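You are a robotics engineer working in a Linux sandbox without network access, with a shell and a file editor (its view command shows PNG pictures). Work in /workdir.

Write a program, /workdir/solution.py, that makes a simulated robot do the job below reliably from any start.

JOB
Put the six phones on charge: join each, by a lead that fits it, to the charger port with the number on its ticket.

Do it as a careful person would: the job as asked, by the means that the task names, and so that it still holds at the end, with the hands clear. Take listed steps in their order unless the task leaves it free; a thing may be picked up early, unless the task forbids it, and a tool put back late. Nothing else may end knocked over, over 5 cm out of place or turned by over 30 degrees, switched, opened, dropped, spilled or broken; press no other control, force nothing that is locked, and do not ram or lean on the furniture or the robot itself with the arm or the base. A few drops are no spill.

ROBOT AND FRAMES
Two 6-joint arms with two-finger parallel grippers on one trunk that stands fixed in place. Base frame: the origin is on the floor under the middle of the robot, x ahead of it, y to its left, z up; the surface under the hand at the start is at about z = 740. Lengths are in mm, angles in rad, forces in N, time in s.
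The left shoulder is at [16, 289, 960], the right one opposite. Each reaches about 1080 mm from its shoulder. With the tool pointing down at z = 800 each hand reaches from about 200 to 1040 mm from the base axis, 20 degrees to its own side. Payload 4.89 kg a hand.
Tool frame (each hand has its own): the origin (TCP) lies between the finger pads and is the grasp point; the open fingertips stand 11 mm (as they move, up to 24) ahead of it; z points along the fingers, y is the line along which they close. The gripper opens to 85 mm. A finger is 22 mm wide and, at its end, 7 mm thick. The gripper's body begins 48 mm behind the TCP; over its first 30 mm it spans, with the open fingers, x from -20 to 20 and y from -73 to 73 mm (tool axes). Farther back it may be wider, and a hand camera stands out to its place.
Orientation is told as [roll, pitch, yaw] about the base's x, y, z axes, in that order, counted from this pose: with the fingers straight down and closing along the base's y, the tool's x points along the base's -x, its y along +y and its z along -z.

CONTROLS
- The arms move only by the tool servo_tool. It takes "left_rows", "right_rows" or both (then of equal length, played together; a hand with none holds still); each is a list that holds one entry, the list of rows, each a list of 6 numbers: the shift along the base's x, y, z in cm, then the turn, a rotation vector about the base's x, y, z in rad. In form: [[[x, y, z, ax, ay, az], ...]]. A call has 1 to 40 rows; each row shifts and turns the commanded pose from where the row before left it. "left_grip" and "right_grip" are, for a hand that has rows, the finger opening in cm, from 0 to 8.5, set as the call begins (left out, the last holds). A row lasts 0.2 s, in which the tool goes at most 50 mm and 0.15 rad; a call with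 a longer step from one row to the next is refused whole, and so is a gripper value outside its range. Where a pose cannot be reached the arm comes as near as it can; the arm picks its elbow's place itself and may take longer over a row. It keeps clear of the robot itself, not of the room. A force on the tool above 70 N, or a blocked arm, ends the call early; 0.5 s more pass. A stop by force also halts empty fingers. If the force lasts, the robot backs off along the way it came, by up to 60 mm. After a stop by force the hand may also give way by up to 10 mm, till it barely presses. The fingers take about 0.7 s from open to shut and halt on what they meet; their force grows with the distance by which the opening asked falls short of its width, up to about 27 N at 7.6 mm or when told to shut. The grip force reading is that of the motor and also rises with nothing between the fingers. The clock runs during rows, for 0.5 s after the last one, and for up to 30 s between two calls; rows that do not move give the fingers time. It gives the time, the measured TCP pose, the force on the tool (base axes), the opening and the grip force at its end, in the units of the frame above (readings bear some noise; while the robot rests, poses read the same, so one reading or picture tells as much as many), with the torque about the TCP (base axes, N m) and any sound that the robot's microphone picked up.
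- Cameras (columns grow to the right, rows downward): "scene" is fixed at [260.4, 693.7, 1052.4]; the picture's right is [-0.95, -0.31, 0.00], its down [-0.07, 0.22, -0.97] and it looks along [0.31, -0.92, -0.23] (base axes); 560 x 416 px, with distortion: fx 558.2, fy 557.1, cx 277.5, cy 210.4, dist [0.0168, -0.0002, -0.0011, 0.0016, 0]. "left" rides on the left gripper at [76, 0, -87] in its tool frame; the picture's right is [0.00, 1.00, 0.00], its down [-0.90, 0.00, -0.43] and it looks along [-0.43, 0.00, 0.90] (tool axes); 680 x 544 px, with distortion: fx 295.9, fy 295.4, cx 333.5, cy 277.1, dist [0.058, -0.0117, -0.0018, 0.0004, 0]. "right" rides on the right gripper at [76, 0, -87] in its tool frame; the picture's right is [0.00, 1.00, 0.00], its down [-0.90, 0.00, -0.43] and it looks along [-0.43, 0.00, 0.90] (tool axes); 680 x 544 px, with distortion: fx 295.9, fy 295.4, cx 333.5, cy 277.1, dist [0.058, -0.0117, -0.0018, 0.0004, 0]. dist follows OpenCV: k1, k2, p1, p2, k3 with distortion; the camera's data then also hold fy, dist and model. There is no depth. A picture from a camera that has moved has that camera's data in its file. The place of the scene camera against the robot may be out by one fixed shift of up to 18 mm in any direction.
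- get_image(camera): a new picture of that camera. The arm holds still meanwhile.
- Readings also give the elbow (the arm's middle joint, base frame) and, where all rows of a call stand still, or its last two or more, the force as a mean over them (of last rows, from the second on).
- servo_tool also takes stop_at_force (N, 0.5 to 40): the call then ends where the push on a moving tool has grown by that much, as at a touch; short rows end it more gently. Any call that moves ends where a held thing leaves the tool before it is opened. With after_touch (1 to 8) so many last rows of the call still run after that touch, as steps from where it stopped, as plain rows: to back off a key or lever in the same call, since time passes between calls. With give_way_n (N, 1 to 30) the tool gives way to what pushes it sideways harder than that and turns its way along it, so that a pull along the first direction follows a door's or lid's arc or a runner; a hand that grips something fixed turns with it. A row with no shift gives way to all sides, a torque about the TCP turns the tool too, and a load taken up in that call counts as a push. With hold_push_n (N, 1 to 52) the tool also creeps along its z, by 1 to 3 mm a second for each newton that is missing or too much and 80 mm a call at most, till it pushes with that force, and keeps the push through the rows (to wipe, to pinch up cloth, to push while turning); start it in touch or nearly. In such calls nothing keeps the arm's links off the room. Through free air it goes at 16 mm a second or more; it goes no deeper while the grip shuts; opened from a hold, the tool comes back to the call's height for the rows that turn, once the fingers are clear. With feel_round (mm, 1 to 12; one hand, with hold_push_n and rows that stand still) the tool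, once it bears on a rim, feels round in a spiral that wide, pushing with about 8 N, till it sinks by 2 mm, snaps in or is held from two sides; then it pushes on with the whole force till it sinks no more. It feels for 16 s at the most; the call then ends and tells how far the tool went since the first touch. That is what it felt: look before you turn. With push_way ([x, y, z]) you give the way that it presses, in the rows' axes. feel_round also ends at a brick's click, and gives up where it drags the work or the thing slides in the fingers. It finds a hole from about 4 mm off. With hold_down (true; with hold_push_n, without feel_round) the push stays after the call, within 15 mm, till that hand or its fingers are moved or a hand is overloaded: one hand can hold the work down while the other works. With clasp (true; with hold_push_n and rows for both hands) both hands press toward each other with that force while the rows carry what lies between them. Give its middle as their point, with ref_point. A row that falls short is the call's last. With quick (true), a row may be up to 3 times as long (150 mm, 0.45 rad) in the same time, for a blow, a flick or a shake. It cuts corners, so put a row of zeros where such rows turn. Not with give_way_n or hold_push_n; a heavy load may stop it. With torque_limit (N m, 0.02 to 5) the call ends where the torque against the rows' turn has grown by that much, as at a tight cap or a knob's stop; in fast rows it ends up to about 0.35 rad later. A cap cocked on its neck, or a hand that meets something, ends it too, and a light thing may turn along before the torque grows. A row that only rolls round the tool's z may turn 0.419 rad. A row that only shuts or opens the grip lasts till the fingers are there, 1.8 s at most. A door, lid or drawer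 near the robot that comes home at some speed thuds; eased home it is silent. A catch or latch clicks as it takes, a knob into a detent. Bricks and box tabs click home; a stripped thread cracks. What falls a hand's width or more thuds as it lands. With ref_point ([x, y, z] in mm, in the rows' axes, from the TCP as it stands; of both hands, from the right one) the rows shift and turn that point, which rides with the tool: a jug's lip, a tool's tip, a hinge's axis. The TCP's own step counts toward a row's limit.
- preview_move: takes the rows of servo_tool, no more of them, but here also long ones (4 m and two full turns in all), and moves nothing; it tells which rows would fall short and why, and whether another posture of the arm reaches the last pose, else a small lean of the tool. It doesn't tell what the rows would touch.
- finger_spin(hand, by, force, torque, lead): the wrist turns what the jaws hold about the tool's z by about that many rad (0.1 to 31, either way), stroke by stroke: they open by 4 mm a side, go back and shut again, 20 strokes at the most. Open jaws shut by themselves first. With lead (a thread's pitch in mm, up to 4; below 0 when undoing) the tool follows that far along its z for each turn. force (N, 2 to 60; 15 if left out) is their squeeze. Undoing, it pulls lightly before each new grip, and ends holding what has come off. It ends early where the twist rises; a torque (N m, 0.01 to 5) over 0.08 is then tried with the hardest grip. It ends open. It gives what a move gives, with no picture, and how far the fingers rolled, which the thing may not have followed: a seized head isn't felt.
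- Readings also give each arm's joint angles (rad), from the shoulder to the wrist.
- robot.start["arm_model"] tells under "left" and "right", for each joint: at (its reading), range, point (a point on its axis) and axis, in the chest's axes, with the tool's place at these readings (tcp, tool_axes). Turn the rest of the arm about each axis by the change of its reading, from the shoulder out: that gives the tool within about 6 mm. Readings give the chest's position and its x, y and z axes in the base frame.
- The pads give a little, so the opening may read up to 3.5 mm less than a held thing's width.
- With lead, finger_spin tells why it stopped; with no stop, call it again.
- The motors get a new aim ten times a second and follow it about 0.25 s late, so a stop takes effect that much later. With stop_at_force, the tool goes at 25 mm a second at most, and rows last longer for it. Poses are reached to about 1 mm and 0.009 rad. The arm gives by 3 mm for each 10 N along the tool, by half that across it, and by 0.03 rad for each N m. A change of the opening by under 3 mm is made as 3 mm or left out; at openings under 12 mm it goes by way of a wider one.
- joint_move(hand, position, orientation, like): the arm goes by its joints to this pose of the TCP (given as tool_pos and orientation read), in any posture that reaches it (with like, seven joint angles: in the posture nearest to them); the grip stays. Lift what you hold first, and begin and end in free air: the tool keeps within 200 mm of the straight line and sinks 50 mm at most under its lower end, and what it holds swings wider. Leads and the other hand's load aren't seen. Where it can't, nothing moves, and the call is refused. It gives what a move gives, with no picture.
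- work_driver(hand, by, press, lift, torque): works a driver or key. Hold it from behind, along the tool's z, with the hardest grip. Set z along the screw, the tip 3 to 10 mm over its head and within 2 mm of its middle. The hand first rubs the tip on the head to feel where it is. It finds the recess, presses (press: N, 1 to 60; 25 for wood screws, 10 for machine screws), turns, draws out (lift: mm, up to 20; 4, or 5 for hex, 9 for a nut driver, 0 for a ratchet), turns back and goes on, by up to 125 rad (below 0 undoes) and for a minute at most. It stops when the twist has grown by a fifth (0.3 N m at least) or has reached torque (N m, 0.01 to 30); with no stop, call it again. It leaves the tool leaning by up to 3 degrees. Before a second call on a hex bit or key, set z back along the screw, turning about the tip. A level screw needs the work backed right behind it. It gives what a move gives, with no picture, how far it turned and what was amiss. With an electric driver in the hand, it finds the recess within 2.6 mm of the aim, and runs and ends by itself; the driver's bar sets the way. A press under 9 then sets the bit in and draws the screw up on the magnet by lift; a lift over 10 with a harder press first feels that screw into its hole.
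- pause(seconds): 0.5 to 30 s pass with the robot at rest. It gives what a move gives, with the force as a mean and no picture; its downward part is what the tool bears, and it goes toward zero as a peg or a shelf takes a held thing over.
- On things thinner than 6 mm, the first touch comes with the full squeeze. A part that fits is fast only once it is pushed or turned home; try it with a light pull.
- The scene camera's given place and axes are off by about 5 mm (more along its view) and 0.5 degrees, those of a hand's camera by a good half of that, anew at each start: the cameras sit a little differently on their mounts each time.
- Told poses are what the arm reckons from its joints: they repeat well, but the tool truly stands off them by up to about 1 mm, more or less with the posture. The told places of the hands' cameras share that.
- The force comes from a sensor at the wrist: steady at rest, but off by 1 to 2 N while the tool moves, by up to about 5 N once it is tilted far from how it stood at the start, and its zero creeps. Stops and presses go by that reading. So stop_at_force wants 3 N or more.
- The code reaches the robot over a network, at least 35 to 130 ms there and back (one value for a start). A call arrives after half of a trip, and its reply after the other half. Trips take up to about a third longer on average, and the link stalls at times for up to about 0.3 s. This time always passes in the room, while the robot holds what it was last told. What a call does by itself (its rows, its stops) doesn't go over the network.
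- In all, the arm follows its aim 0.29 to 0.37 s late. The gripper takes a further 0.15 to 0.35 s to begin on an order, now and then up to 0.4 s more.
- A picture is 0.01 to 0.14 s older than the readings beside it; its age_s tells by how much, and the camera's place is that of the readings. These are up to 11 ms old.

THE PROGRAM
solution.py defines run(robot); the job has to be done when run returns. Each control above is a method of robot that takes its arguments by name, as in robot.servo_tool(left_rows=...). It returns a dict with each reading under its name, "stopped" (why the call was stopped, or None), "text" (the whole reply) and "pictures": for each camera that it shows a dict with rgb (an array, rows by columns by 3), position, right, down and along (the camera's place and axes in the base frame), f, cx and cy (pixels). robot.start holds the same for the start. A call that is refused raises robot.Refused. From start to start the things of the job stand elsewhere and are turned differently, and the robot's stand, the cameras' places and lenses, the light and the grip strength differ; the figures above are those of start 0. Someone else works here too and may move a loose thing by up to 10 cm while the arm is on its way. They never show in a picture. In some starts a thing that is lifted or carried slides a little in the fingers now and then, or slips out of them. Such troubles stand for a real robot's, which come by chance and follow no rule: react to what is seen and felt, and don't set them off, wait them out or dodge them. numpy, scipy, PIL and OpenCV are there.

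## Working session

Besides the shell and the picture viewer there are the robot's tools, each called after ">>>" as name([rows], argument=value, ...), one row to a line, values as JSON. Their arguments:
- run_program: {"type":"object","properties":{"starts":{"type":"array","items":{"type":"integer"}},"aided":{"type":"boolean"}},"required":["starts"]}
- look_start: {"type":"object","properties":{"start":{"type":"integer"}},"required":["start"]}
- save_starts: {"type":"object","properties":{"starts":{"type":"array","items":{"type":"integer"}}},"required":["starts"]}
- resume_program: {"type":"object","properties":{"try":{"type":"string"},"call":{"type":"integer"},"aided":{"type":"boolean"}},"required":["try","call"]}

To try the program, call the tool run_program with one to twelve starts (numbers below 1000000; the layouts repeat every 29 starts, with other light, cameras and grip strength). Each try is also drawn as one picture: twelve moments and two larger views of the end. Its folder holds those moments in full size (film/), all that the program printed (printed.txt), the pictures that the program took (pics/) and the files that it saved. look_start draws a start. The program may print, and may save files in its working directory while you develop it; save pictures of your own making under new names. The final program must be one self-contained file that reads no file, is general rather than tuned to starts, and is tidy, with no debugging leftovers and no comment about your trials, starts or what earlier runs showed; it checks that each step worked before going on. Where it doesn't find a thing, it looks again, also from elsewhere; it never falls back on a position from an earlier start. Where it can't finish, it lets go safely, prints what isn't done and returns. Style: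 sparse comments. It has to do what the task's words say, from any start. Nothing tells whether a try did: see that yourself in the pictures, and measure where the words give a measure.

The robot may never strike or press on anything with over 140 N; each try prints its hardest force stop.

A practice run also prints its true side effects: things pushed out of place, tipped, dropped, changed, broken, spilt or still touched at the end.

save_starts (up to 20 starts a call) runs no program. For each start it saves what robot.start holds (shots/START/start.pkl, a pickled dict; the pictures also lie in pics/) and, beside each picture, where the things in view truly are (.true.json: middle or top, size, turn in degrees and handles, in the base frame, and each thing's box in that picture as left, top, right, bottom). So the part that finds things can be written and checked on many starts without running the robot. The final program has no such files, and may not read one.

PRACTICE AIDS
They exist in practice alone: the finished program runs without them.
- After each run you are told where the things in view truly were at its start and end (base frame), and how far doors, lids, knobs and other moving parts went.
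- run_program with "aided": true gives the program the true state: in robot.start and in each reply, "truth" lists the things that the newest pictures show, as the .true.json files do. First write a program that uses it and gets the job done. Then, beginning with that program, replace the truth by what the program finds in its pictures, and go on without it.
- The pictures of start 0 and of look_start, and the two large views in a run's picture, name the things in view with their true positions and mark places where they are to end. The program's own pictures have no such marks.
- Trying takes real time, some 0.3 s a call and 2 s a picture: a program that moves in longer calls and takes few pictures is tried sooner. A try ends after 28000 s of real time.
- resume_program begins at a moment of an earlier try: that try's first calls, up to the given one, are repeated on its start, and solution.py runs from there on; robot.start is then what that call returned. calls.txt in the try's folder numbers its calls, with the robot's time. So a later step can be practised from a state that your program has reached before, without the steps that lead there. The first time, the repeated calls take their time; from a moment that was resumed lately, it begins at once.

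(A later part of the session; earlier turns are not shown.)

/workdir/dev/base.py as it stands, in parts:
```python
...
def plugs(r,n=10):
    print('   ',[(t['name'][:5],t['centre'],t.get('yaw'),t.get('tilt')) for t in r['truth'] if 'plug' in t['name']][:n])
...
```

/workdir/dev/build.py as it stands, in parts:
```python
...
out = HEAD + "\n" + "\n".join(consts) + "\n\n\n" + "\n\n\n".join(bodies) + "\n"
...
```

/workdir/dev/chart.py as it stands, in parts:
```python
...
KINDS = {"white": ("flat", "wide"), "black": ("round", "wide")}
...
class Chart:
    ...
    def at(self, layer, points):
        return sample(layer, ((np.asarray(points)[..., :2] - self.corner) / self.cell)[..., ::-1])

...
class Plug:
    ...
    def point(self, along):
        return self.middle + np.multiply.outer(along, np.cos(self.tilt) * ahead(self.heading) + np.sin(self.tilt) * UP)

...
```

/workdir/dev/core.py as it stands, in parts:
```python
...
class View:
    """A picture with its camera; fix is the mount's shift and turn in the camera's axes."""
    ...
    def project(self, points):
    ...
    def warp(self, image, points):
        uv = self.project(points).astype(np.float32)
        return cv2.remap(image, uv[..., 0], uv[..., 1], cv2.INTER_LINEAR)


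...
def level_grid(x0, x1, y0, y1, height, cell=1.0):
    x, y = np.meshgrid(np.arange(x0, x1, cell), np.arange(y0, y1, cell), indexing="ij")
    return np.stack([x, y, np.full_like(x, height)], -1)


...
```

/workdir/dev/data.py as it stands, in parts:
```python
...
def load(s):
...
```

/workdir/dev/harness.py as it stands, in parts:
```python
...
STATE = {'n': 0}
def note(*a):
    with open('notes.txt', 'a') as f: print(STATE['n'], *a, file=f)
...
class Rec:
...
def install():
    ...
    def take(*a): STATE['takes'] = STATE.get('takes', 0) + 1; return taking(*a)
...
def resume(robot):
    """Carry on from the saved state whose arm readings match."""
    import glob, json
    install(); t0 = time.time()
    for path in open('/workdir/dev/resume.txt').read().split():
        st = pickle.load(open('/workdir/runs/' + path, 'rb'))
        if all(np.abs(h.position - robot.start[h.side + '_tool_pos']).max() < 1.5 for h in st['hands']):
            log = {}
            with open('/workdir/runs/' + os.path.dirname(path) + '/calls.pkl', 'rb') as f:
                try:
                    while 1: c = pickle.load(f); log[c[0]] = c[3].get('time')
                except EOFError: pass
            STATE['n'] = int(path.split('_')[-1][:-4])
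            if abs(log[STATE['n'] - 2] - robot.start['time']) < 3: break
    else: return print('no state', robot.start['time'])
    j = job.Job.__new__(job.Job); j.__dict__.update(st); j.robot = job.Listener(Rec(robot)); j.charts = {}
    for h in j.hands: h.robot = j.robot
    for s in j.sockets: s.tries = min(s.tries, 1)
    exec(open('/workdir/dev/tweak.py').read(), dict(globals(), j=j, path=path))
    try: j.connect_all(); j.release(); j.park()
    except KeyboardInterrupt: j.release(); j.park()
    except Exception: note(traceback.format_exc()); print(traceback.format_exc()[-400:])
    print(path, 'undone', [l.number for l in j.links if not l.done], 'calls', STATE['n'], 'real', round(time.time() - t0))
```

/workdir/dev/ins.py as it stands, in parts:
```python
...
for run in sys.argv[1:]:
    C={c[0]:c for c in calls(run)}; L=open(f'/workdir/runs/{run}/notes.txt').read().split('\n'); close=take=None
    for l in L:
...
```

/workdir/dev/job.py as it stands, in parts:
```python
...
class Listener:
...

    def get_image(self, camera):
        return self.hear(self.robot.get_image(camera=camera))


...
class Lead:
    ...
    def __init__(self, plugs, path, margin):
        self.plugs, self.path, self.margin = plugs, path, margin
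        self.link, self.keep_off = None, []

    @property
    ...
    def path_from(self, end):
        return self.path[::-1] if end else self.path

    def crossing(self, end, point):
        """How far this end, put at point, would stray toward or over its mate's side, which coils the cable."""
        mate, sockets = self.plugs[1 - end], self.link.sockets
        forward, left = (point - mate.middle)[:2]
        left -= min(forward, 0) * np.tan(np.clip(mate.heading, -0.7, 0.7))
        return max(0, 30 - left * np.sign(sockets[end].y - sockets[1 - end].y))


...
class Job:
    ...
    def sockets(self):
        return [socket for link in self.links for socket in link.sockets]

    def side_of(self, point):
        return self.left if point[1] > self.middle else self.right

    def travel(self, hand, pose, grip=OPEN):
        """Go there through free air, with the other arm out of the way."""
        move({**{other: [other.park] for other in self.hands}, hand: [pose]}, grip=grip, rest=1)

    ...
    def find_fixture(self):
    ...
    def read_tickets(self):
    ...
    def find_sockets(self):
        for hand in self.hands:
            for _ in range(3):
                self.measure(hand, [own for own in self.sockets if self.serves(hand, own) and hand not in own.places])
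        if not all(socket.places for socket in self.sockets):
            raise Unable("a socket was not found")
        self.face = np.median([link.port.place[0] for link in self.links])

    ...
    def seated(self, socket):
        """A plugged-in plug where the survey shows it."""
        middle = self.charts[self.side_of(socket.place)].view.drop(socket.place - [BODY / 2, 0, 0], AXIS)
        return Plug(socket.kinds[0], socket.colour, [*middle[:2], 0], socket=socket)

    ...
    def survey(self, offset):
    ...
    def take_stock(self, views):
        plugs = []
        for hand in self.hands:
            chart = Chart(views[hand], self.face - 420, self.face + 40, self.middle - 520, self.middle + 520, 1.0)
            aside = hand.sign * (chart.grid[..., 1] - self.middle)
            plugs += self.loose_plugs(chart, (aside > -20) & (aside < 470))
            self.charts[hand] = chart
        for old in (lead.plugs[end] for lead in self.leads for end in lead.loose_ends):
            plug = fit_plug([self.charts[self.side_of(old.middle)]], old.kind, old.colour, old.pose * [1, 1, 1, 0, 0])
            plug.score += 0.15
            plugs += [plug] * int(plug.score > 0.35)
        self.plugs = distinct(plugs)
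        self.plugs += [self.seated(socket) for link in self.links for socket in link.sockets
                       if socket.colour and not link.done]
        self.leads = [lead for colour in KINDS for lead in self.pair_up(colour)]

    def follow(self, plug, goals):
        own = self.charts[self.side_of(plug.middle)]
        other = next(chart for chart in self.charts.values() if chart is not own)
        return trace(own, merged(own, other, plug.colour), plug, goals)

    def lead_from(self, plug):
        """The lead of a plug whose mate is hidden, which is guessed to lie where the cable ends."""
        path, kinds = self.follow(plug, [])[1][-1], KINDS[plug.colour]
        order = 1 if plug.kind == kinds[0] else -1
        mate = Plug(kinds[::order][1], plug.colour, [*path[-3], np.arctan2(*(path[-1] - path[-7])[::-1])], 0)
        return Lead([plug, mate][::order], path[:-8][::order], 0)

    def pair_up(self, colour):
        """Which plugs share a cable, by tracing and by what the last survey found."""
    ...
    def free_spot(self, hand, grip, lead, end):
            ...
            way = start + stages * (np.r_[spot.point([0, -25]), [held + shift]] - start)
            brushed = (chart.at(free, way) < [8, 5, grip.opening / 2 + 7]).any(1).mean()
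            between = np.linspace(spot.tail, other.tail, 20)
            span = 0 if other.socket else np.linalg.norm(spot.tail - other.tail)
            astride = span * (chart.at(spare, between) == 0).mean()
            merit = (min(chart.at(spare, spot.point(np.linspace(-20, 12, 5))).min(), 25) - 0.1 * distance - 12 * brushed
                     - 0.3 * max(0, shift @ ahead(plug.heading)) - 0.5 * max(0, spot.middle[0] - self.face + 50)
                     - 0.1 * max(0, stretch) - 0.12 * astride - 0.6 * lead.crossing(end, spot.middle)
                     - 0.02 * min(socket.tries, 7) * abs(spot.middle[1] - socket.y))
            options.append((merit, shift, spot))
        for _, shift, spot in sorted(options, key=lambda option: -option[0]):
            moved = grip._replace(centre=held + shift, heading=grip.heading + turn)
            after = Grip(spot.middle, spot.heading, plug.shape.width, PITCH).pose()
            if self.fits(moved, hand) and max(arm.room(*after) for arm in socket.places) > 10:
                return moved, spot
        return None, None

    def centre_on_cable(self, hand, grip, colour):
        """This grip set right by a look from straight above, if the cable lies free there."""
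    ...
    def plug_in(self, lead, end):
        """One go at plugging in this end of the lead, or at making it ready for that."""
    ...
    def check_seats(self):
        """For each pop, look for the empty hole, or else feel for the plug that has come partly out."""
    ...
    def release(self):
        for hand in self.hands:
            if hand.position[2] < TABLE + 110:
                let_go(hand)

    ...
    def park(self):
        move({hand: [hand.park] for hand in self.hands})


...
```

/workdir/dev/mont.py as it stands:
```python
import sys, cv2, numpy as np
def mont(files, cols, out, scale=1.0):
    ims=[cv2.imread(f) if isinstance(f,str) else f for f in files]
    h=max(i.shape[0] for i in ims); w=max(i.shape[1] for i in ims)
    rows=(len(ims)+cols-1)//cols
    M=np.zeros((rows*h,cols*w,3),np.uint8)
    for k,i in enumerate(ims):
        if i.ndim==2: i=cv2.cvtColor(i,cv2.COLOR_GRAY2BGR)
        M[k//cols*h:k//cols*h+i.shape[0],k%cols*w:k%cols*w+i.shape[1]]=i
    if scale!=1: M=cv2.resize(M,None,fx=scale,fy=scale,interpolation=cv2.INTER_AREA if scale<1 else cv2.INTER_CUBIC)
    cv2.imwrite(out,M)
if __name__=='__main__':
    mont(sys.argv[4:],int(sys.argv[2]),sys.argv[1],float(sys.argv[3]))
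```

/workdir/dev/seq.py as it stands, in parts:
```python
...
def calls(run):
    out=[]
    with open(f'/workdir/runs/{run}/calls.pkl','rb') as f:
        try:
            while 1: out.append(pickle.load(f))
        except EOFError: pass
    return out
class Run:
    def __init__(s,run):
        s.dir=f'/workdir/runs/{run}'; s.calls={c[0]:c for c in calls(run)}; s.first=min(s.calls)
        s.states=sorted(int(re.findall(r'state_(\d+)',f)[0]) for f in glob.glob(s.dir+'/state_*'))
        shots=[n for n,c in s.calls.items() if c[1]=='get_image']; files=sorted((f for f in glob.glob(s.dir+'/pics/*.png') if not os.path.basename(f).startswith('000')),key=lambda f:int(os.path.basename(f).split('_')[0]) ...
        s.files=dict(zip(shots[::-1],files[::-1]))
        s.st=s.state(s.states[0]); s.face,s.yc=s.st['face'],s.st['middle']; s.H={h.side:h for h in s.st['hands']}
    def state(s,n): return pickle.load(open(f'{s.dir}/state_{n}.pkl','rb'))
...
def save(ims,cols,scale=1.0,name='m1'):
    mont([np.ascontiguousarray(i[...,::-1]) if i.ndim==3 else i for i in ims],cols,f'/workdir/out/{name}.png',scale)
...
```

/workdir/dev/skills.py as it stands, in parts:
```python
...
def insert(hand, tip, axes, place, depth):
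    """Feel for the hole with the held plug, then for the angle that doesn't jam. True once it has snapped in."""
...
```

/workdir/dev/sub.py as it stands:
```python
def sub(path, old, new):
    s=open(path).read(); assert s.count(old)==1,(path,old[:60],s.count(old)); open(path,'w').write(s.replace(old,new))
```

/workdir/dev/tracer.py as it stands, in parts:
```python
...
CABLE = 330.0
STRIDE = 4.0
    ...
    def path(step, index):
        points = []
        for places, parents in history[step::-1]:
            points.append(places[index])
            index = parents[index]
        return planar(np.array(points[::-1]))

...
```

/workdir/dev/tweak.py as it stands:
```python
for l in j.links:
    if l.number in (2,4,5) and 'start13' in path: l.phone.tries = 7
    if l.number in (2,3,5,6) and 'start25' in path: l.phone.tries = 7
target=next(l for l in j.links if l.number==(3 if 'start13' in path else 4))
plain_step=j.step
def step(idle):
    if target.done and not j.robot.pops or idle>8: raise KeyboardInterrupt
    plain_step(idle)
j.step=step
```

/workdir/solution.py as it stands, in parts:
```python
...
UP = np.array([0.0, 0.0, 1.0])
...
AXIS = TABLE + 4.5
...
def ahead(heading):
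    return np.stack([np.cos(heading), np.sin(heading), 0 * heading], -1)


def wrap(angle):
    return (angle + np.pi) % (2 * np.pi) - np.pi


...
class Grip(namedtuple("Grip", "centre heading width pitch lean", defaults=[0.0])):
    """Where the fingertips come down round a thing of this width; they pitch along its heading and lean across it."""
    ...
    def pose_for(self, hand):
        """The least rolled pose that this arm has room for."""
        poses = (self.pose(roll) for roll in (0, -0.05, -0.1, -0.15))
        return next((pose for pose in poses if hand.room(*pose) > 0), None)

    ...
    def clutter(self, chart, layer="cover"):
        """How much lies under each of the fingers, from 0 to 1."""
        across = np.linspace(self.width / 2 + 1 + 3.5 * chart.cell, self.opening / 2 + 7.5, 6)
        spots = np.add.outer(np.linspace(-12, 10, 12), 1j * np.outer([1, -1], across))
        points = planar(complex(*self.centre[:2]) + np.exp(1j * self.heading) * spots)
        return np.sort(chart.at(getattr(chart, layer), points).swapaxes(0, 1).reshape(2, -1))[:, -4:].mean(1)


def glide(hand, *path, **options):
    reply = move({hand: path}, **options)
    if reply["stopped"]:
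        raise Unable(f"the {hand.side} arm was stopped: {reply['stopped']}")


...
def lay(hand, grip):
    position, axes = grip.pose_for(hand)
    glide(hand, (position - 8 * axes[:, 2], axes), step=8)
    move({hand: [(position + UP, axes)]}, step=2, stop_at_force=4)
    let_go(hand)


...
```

```bash
cd /workdir/dev && cat > seq2.py <<'EOF'
"""plan views of the surveys of a run without logs: python seq2.py run face yc y0 y1 [indices]"""
import sys,glob,os,json; sys.path.insert(0,'/workdir/dev')
import numpy as np, cv2
from job import *
from mont import mont
class Run2:
    def __init__(s,run,face,yc):
        s.dir=f'/workdir/runs/{run}'; s.face,s.yc=face,yc
        L=[l.split() for l in open(s.dir+'/calls.txt')]; s.t={int(l[0]):float(l[1]) for l in L}
        shots=[int(l[0]) for l in L if l[3]=='get_image']
        files=sorted((f for f in glob.glob(s.dir+'/pics/*.png') if not os.path.basename(f).startswith('000')),key=lambda f:int(os.path.basename(f).split('_')[0]))
        s.files=dict(zip(shots,files)); S=set(shots)
        s.surveys=[n for n in shots if {n-1,n-3,n-4}<=S]
    def view(s,n):
        p=json.load(open(s.files[n][:-4]+'.json')); p['rgb']=cv2.imread(s.files[n])[...,::-1].copy()
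        v=View(p); v.finger_row=300; return v
    def plan(s,n,y0,y1,cell=1.0,x0=-330):
        g=level_grid(s.face+x0,s.face+40,s.yc+y0,s.yc+y1,744.5,cell); im=np.zeros(g.shape,np.uint8)
        for sg,ns in ((1,(n-4,n-1)),(-1,(n-3,n))):
            for m in ns:
                v=s.view(m); uv=v.project(g); ok=(uv>3).all(2)&(uv[...,0]<676)&(uv[...,1]<v.finger_row)&(sg*(g[...,1]-s.yc)>=0)
                im[ok]=v.warp(v.rgb,g)[ok]
        im=np.ascontiguousarray(im[::-1,::-1]); im=np.clip(im*(110/np.median(im[...,1])),0,255).astype(np.uint8)
        cv2.putText(im,f'{n} {s.t[n]:.0f}s',(6,im.shape[0]-8),0,.7,(255,255,0),2); return im
if __name__=='__main__':
    R=Run2(sys.argv[1],float(sys.argv[2]),float(sys.argv[3])); y0,y1=int(sys.argv[4]),int(sys.argv[5]); print(R.surveys)
    ns=[R.surveys[int(a)] for a in sys.argv[6:]] or R.surveys
    mont([np.ascontiguousarray(R.plan(n,y0,y1)[...,::-1]) for n in ns],max(1,1700//(y1-y0)),'/workdir/out/m1.png',1.0)
EOF
python seq2.py 033_start1011 879 -70 -80 340 0 1 2 3 4 5 6 7 8 9 10 11
```

```text
[48, 71, 94, 117, 140, 163, 186, 211, 235, 258, 283, 308, 333, 358, 383, 408, 432, 457, 482, 507, 532, 557, 580, 603, 628, 652, 666, 680, 694, 708, 731, 786, 809, 832, 857, 880, 903, 928, 951, 976, 1001, 1028, 1053, 1078, 1103, 1126, 1151, 1169, 1220, 1280, 1298, 1347, 1371, 1396, 1421, 1506, 1613, 1638, 1661, 1664, 1667, 1692, 1717, 1742, 1767, 1787, 1807, 1827, 1847, 1867, 1887, 1907, 1932, 1950, 1968, 1986, 2004, 2022, 2040, 2058, 2076, 2094, 2112, 2130, 2148, 2166, 2184, 2202]
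```

View /workdir/out/m1.png

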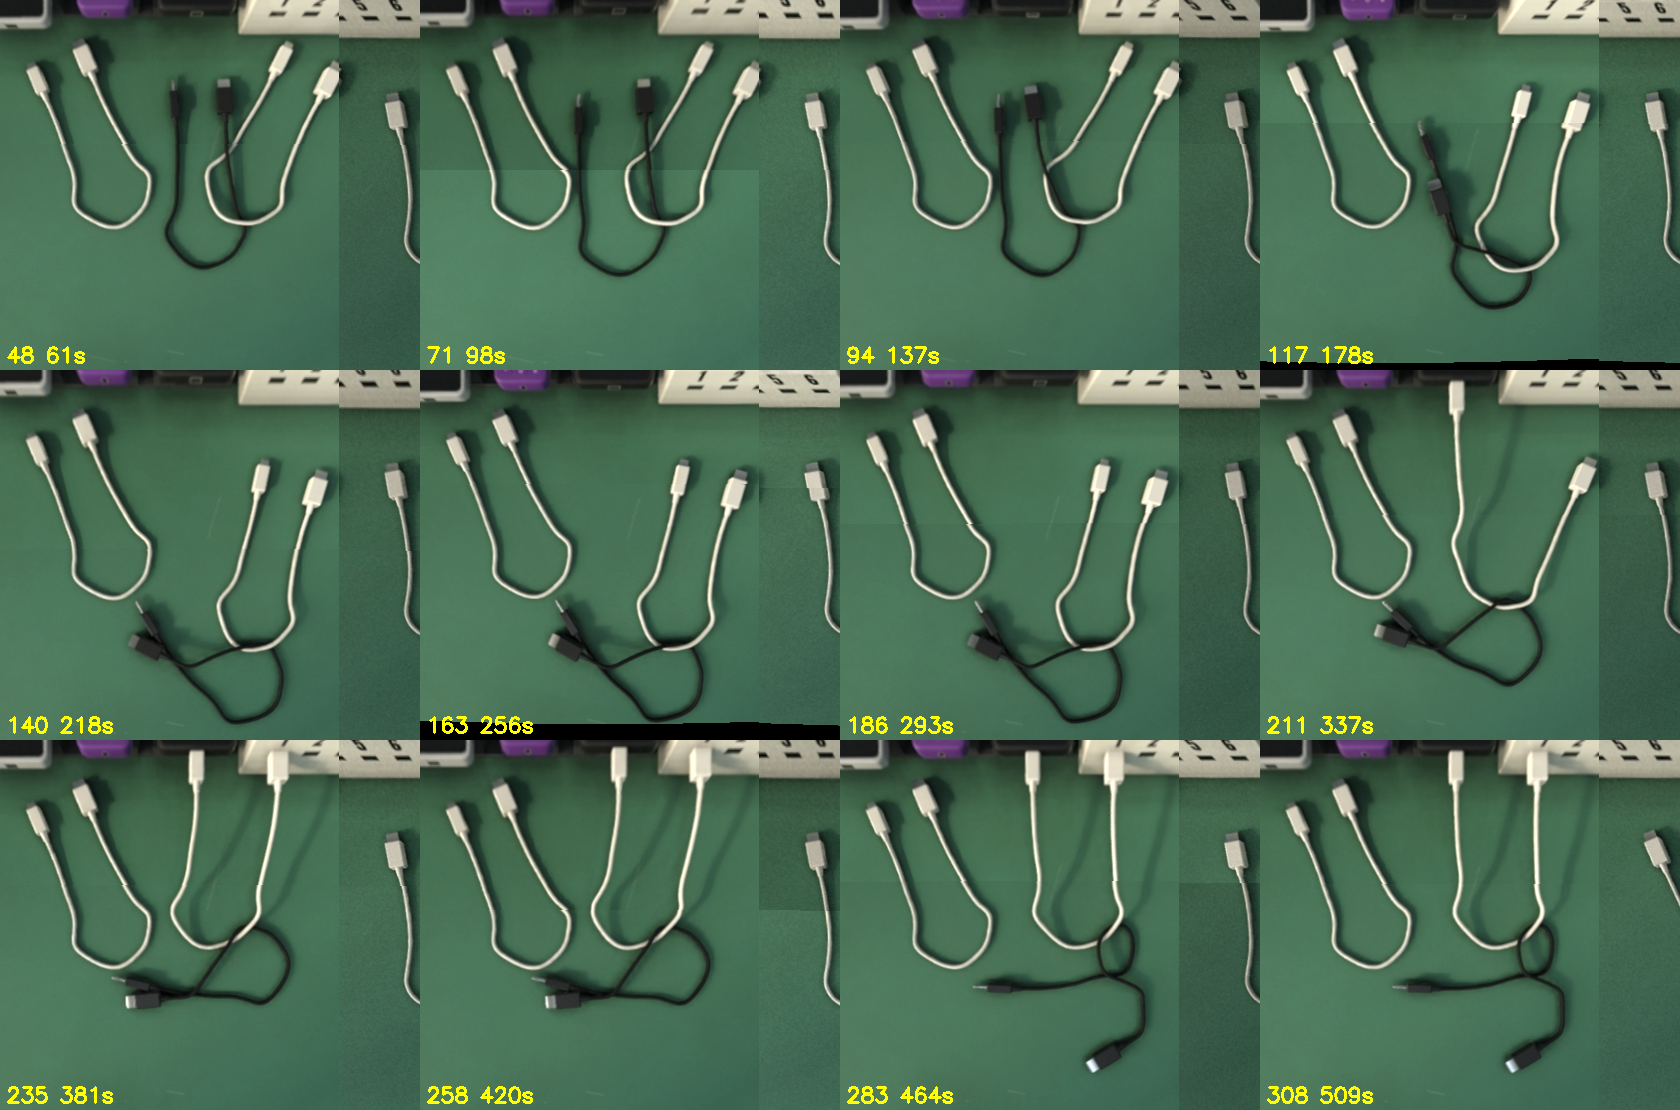

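```bash
cd /workdir/dev && python sumry.py 032 | cut -c1-260; python - <<'EOF'
from seq import *
R=Run('032_start170'); print(R.states)
save([R.plan(n,-80,340) for n in R.states[:12]],4)
EOF
```

```text
145 1a 1w s5w 6w 6a 3w 3a 4a 4w s2w 2a 2w 5a 5w P P P P P P P P P P P P | calls 
153 s5a 1w 1a s3a 6w 6a 3w 3a 4a 4w 2a 2w 5a 5w P P P P P P P P P P P P | calls 
154 1a 1w s3a 6a 6w 3a~ 3w s3ac 3a 3a 3a~ 3a 3a s4w 4a 4w 2a 2w 5a 5w 3a~ 3a(m9) 3a 3a~ 3a(m8) 3a !lay:the@714 3a~ 3a 3a 3a~ 3a(m8) 3a 3a~ 3a(m9) 3a 3a~ 3a 3a 3a~ 3a 3a 3a~ 3a 3a 3a~ 3a 3a 3a~ 3a 3a P P P P P P P P P P P 3a~ 3a 3a 3ac~ 3a(m8) 3a 3a~ 3a 3a 3a~ 
156 s4w 1a s2ac 1w 6w 6a 3w 3a s2w 4a 4w 2a 2w 5a 5w P P P P P P P P P P P P | calls 
158 1a 1w 6a 6w 3wc~ s3wc 3wc~ 3a 3w !take:something@265 3wc~ 3wc~ 3w 4a 4w 5a 5w s2w 2a 2a 2w P P P P P P P P P P P P | calls 
162 s4w 1a 1w s3a 6a 6w 3w 3a 4a 4w 2a 2w s5w 5a 5w P P P P P P P P P P P P | calls 
164 s4w s5a !shift:no@73 s5a !shift:no@87 s5a !shift:no@101 s5w 1a 1w 3w 3a 6a 6w 4a 4w 5a~ 5ac~ 5ac~ 5a !take:something@423 5a !take:something@440 5w !take:something@458 2a 2w 5ac~ 5a 5w P P P P P P P P P P P P | calls 6
166 s4w 1a 1w 3a 3w 6a 6w 4a 4w s5w 5a 5w 2a 2w P P P P P P P P P P P P | calls 
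167 s5a(m3) 1a 1w 3a 3w 6a 6w s4w 4a 4w s2w 2a 2w 5a !take:something@378 5ac~ 5a[9@431] 5w P P P P P P P P P P P P | calls 
170 s4a s4w s4w s5a 1a 1w s6w s4w(m9)c 3a 3w 6a 6w s2wc 4a 4wc~ 4wc~ 4w 2a 2w 5a 5w P P P P P P P P P P P P | calls 6
171 s6a(m6)c s1ac s6wc 1w 1a 3w 3a 6a !take:something@232 6w 6a s4w 4a 4w 2a 2w 5a 5w P P P P P P P P P P P P | calls 
173 s4a s4w s4a 1a 1w s5w 6w 6a 3w 3a 4a 4w 5a 5w 2a 2w P P P P P P P P P P P P | calls 
[44, 67, 90, 113, 136, 162, 188, 211, 236, 262, 288, 313, 339, 364, 390, 415, 440, 466, 492, 518, 544]
```

View /workdir/out/m1.png

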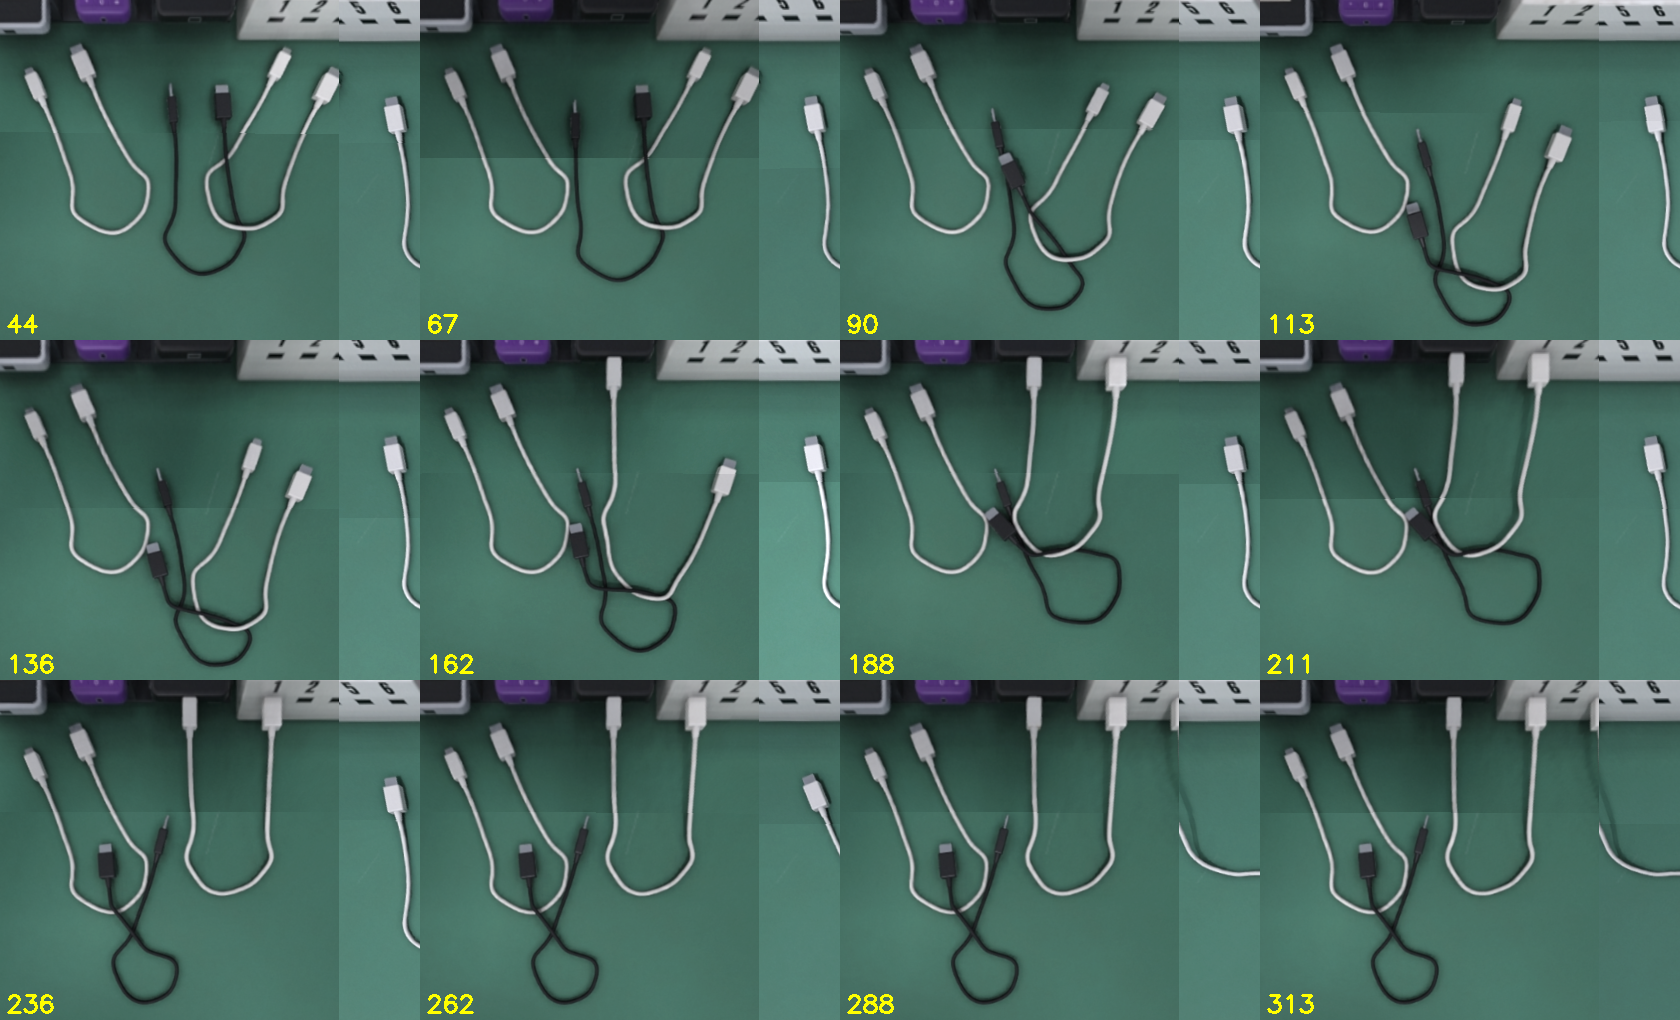

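```bash
cd /workdir/dev && cat > t14.py <<'EOF'
from seq import *
def crossings(p,q):
    a,b=p[:-1,None]@[1,1j],p[1:,None]@[1,1j]; c,d=q[None,:-1]@[1,1j],q[None,1:]@[1,1j]
    cr=lambda u,v:(u.conj()*v).imag
    return np.argwhere((cr(b-a,c-a)*cr(b-a,d-a)<0)&(cr(d-c,a-c)*cr(d-c,b-c)<0))
full=lambda l:np.r_[l.plugs[0].point(np.arange(18,-22,-4))[:,:2],l.path,l.plugs[1].point(np.arange(-18,22,4))[:,:2]]
seen={}
for d in sorted(glob.glob('/workdir/runs/0[123]*_start*'))[::-1]:
    run=os.path.basename(d); k=int(run.split('start')[1])%29
    if run[:3] in('019','020','023','032','018','017') and k not in seen and glob.glob(d+'/state_*'): seen[k]=run
ims=[]
for k in sorted(seen):
    R=Run(seen[k]); L=[l for l in R.st['leads'] if l.link]; out=[]
    for A,B in combinations(L,2):
        c=crossings(full(A),full(B))
        if len(c):
            out.append(f'{A.link.number}x{B.link.number}:{[(int(i)*4,int(j)*4) for i,j in c]}')
            if len(c)>1:
                m=full(A)[c[:,0]].mean(0); im=R.plan(R.states[0],m[1]-R.yc-75,m[1]-R.yc+75,0.6,-330); r=int((R.face+40-m[0])/0.6); r=int(np.clip(r,150,im.shape[0]-150)); im=im[r-150:r+150,:250].copy()
                cv2.putText(im,f'L{k} {A.link.number}x{B.link.number}',(4,18),0,.6,(255,255,0),2); ims.append(im)
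    print(k,seen[k],R.face.round(),*out)
save(ims,7)
EOF
python t14.py
```

```text
0 032_start145 678.0 1x3:[(132, 260), (308, 332)] 1x6:[(244, 216), (280, 256)] 3x6:[(96, 208)]
1 023_start1 778.0 1x3:[(288, 208), (356, 284)] 5x6:[(336, 216)]
2 023_start2 779.0
3 019_start3 828.0
4 023_start4 778.0 3x1:[(208, 260), (260, 308)]
5 023_start5 678.0 2x4:[(316, 220)] 3x6:[(208, 356)]
6 023_start6 828.0 1x4:[(100, 276), (152, 216)]
7 019_start7 678.0
8 032_start153 779.0 1x3:[(236, 224), (280, 272)]
9 032_start154 678.0 3x6:[(80, 308), (208, 188)]
10 023_start10 678.0 1x3:[(168, 288), (320, 392)]
11 032_start156 728.0 3x6:[(96, 276), (136, 232)]
12 019_start12 829.0
13 032_start158 779.0 3x1:[(260, 216), (308, 272)]
14 019_start14 678.0
15 019_start15 678.0
16 019_start16 679.0
17 032_start162 779.0 3x1:[(232, 248), (264, 280)]
18 020_start18 829.0
19 032_start164 778.0 1x3:[(228, 244), (276, 288)]
20 020_start20 828.0
21 032_start166 778.0 5x6:[(224, 224), (316, 112)]
22 032_start167 878.0 2x4:[(288, 236), (368, 108)]
23 020_start23 778.0 1x4:[(116, 368), (244, 288)]
24 020_start24 728.0
25 032_start170 878.0 1x4:[(124, 344), (220, 272)]
26 032_start171 779.0 3x6:[(64, 280), (120, 204)] 2x4:[(328, 236)]
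27 020_start27 678.0
28 032_start173 778.0 1x4:[(64, 328), (144, 116)]
```

View /workdir/out/m1.png

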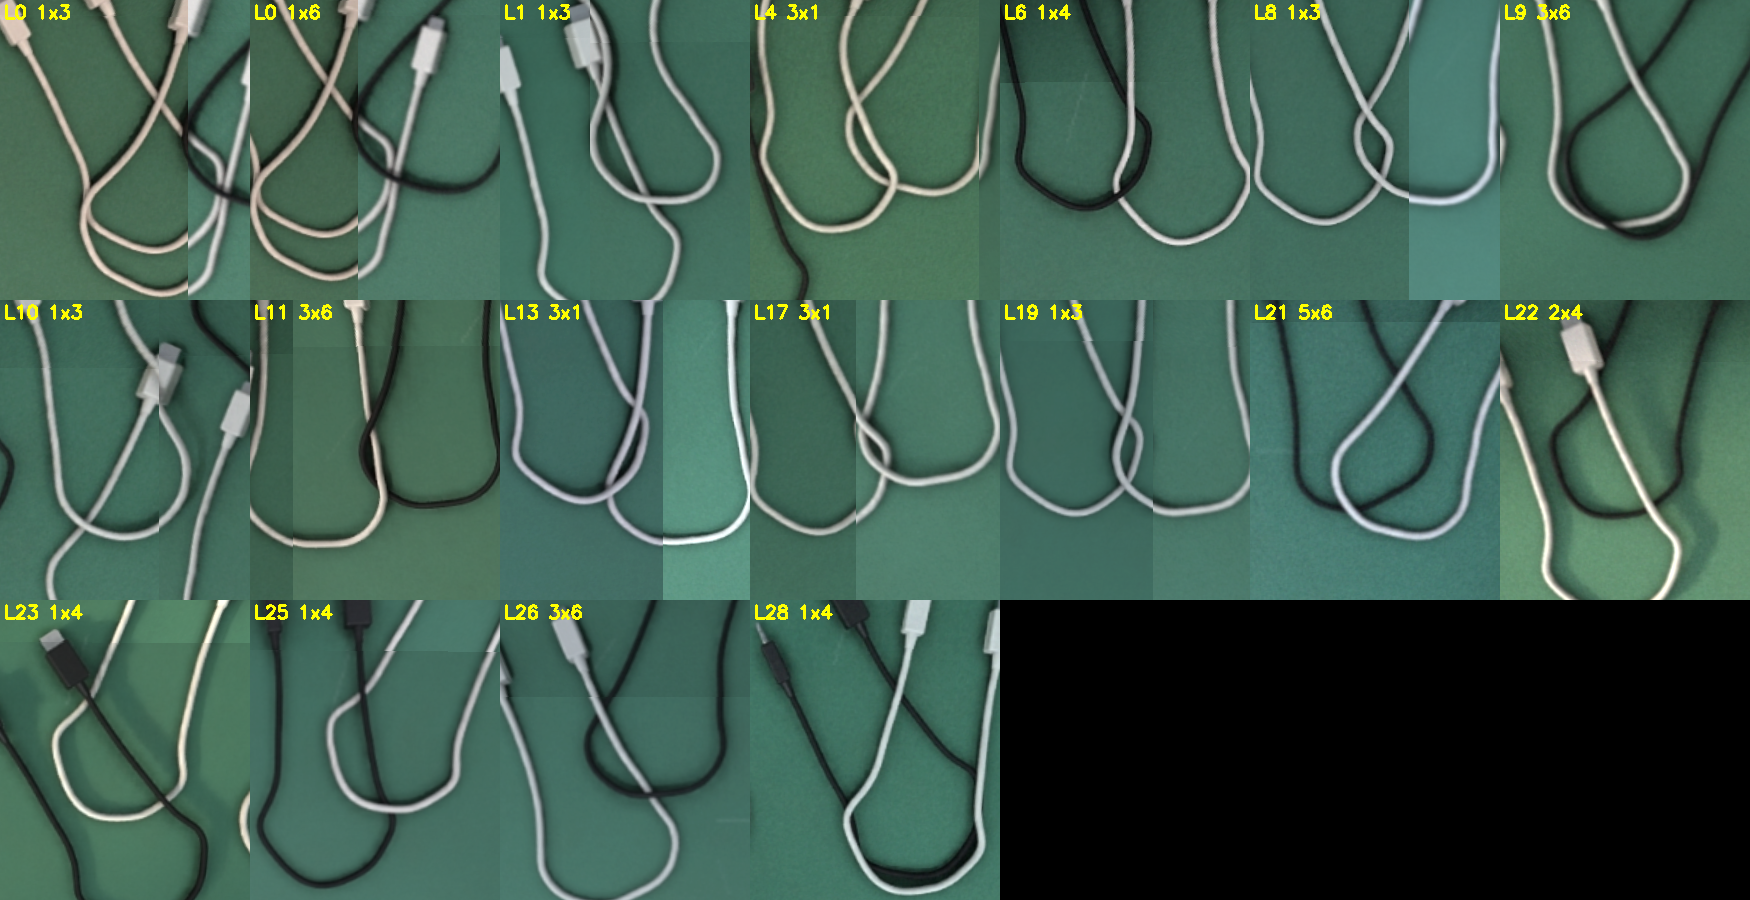

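```bash
cd /workdir/dev && cat > /tmp/ed.py <<'EOF'
import sys; sys.path.insert(0,'/workdir/dev')
from sub import sub
J='job.py'
sub(J,'''        self.link, self.keep_off = None, []
''','''        self.link, self.keep_off, self.overlaid = None, [], np.zeros(len(path), bool)
''')
sub(J,'''    def crossing(self, end, point):
''','''    def pin(self, end):
        """The first place, from this end to just past the middle, where another cable may lie on this one."""
        overlaid = self.overlaid[::-1] if end else self.overlaid
        return next(iter(np.flatnonzero(overlaid[:int(0.6 * CABLE / STRIDE)])), None)

    def winding(self, end, reach, point):
        """How far the cable, held at reach and drawn to point, would be bent back round one that lies on it."""
        pin = self.pin(end)
        return 0 if pin is None or pin < reach else max(0, self.path_from(end)[pin, 0] + 20 - point[0])

    def crossing(self, end, point):
''')
sub(J,'''        self.leads = [lead for colour in KINDS for lead in self.pair_up(colour)]
''','''        self.leads = [lead for colour in KINDS for lead in self.pair_up(colour)]
        self.mark_overlaid()

    def mark_overlaid(self):
        """Where cables meet, the colour tells which is on top; of two that look alike, either may be."""
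        cables = [(lead.plugs[0].colour, lead.path) for lead in self.leads]
        cables += [(link.phone.colour, self.follow(self.seated(link.phone), [self.seated(link.port)])[1][0])
                   for link in self.links if link.done]
        for lead in self.leads:
            chart = self.charts[self.side_of(lead.plugs[0].middle)]
            for colour, path in cables:
                if path is not lead.path:
                    meets = np.linalg.norm(lead.path[:, None] - path, axis=2).min(1) < 3.5
                    lead.overlaid |= meets & (chart.at(getattr(chart, colour), lead.path) > 0.5)
''')
sub(J,'''                     - 0.02 * min(socket.tries, 7) * abs(spot.middle[1] - socket.y))
''','''                     - 0.02 * min(socket.tries, 7) * abs(spot.middle[1] - socket.y)
                     - 0.6 * lead.winding(end, reach, spot.tail))
''')
EOF
python /tmp/ed.py; cat t9.py; cat > t15.py <<'EOF'
"""pins on the first surveys"""
from seq import *
ims=[]
for run in sys.argv[1:]:
    run,*idx=run.split(':'); R=Run(run); n=R.states[int(idx[0]) if idx else 0]
    j=Job.__new__(Job); j.__dict__.update(R.state(n)); j.charts={}; j.leads=[]
    V=R.survey(n); j.take_stock({h:V[h.side] for h in j.hands}); q=j.plan()
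    im=R.plan(n,-460,400,1.0,-300)
    for l in q:
        for p in l.path[l.overlaid]: cv2.circle(im,(int(R.yc+400-p[1]),int(R.face+40-p[0])),5,(255,0,0) if l.plugs[0].colour=='white' else (0,128,255),1)
    print(run,[(l.link.number,l.pin(0),l.pin(1)) for l in q if l.overlaid.any()]); ims.append(im)
save(ims,2)
EOF
python t15.py 032_start170 032_start154 023_start6 032_start156 032_start171 032_start173 032_start167 020_start23 | sed 's/np.int64//g'
```

```text
from data import *
from data import load as load0
import job, harness, time
from job import *
from harness import show
for s in sorted(RUNS):
    V,H,st=load0(s); face,yc=layout(s); j=Job.__new__(Job); j.hands=j.left,j.right=H['left'],H['right']; j.face,j.middle=face-.7,yc; j.right.wall=yc-520; j.leads=[]; j.charts={}; j.links=[]
    for k,y,kind in ((2,315,'flat'),(4,230,'round'),(1,148,'flat'),(3,-148,'flat'),(6,-230,'round'),(5,-315,'flat')):
        l=Link(k,Socket(yc+y,(kind,)),Socket(yc+105-30*k,('wide',))); j.links.append(l)
        for so in l.sockets: so.places={h:np.array([face-.7,so.y,772]) for h in j.hands if j.serves(h,so)}
    j.take_stock({j.left:[V['far'][0],V['near'][0]],j.right:[V['far'][1],V['near'][1]]}); t1=time.time(); out=[]
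    job.take=job.glide=job.lay=lambda *a,**k:None; j.put_down=lambda *a:None; j.travel=lambda *a:None; j.centre_on_cable=lambda h,g,c:g
    for it in range(30):
        j.leads=[l for l in j.leads if l.loose_ends]
        for l in j.leads: l.link=None
        q=j.plan()
        if not q: break
        e=j.first_end(q[0]); ob=j.in_the_way(q,e)
        if ob:
            l,f=ob; p=l.plugs[f]; l.link.sockets[f].shifts+=1; c=j.charts[j.side_of(p.middle)]
            try:
                j.shift(l,f,c); d=l.plugs[f].middle-p.middle; out.append(f"s{l.link.number}{'aw'[f]}({d[0]:.0f},{d[1]:.0f})")
            except Unable as ex: out.append(f"s{l.link.number}{'aw'[f]}FAIL")
        else:
            so=q[0].link.sockets[e]; so.colour=q[0].plugs[e].colour; q[0].plugs[e]=j.seated(so); out.append(f"{q[0].link.number}{'aw'[e]}")
    print(s,' '.join(out),round(time.time()-t1,1))
032_start170 [((1), (21), None), ((4), None, (25))]
032_start154 [((6), None, (15)), ((3), (42), (39))]
023_start6 [((1), (28), None), ((4), None, (23))]
032_start156 [((6), (48), (33)), ((3), (15), None)]
032_start171 [((3), (21), None), ((6), None, (22)), ((2), None, (10))]
032_start173 [((4), (19), (10))]
032_start167 [((4), (17), (32))]
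020_start23 [((1), (19), (31))]
```

View /workdir/out/m1.png

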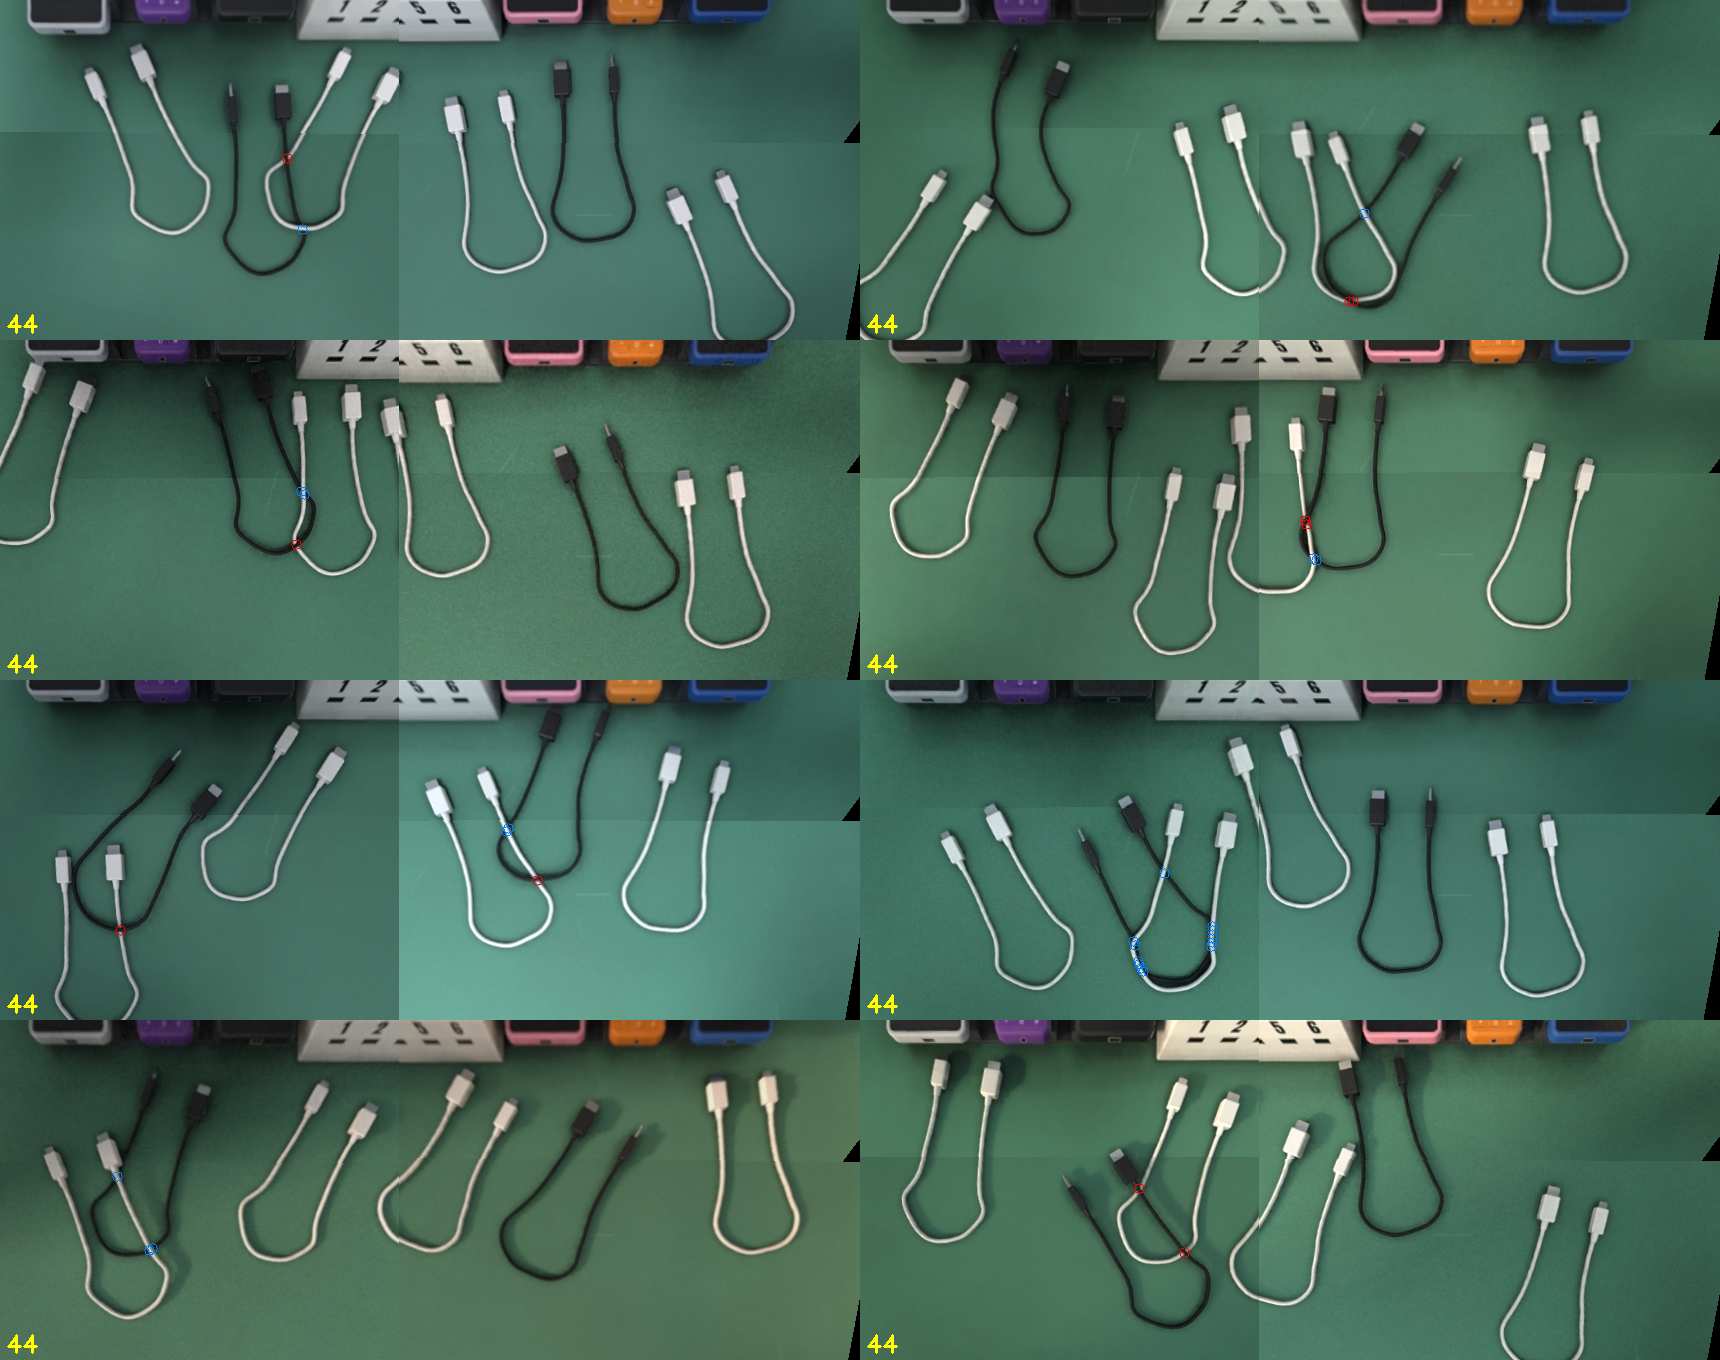

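```bash
cd /workdir/dev && cat > exp4.py <<'EOF'
import os, harness, job, traceback
from job import *
from harness import note, STATE, Rec
V=[['t41','p10','p11','p40','p41'],['p10','p11','p41','p40'],['p11','p10','p40','p41'],['p11','p41','p40','p10'],['p41','p40','p11','p10'],['p10','p11','t41','p40','p41']]
def through(j,lead,end):
    path=lead.path_from(end); pin=lead.pin(end); plug=lead.plugs[end]; hand=j.side_of(plug.middle); chart=j.charts[hand]
    note('pin',pin); pin=25 if pin is None else pin
    gs=[]
    for i in range(pin+5,pin+14):
        w=path[i-3]-path[i+3]; h=np.arctan2(w[1],w[0]); g=Grip(path[i],wrap(h+np.pi*(abs(h)>1.65)),5,0); gs.append((round(g.clutter(chart).max(),1)+.02*i,i,g))
    _,i,g=min(gs,key=lambda g:g[0]); g=j.centre_on_cable(hand,g,plug.colour) or g
    position,axes=g.pose_for(hand); j.travel(hand,(position+80*UP,axes)); job.take(hand,g); glide(hand,(hand.aim+3*UP,axes))
    job.lay(hand,g._replace(centre=np.r_[g.centre[:2],AXIS]-[pin*4+70,0,0]))
def run(robot):
    for k in range(100):
        try: os.mkdir(f'/tmp/var_{k}'); break
        except OSError: pass
    seq=V[k%len(V)]; print('variant',k%len(V),seq); harness.install()
    j=Job(Rec(robot)); j.find_fixture(); j.read_tickets(); j.find_sockets(); log=[]
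    try:
        for c,n,e in seq:
            n,e=int(n),int(e); link=next(l for l in j.links if l.number==n)
            for t in range(4):
                try:
                    j.check_seats(); j.survey(min(t,1)*35*ahead(2.4*t)); q=j.plan(); lead=next(l for l in q if l.link is link); log.append(f'{c}{n}{e}')
                    if c=='t': through(j,lead,e); break
                    j.plug_in(lead,e)
                    if link.sockets[e].colour: break
                except Unable as ex: log.append('!'); j.release()
        j.survey(0*UP); j.plan()
    except Exception: print(traceback.format_exc()[-300:])
    j.park(); print(*log,'pops',j.robot.pops,[(l.number,l.phone.colour,l.port.colour) for l in j.links if l.begun])
EOF
rm -rf /tmp/var_*; printf "import sys\nsys.path.insert(0,'/workdir/dev')\nfrom exp4 import run\n" > /workdir/solution.py; python -c "import exp4"
```

```text
(no output)
```

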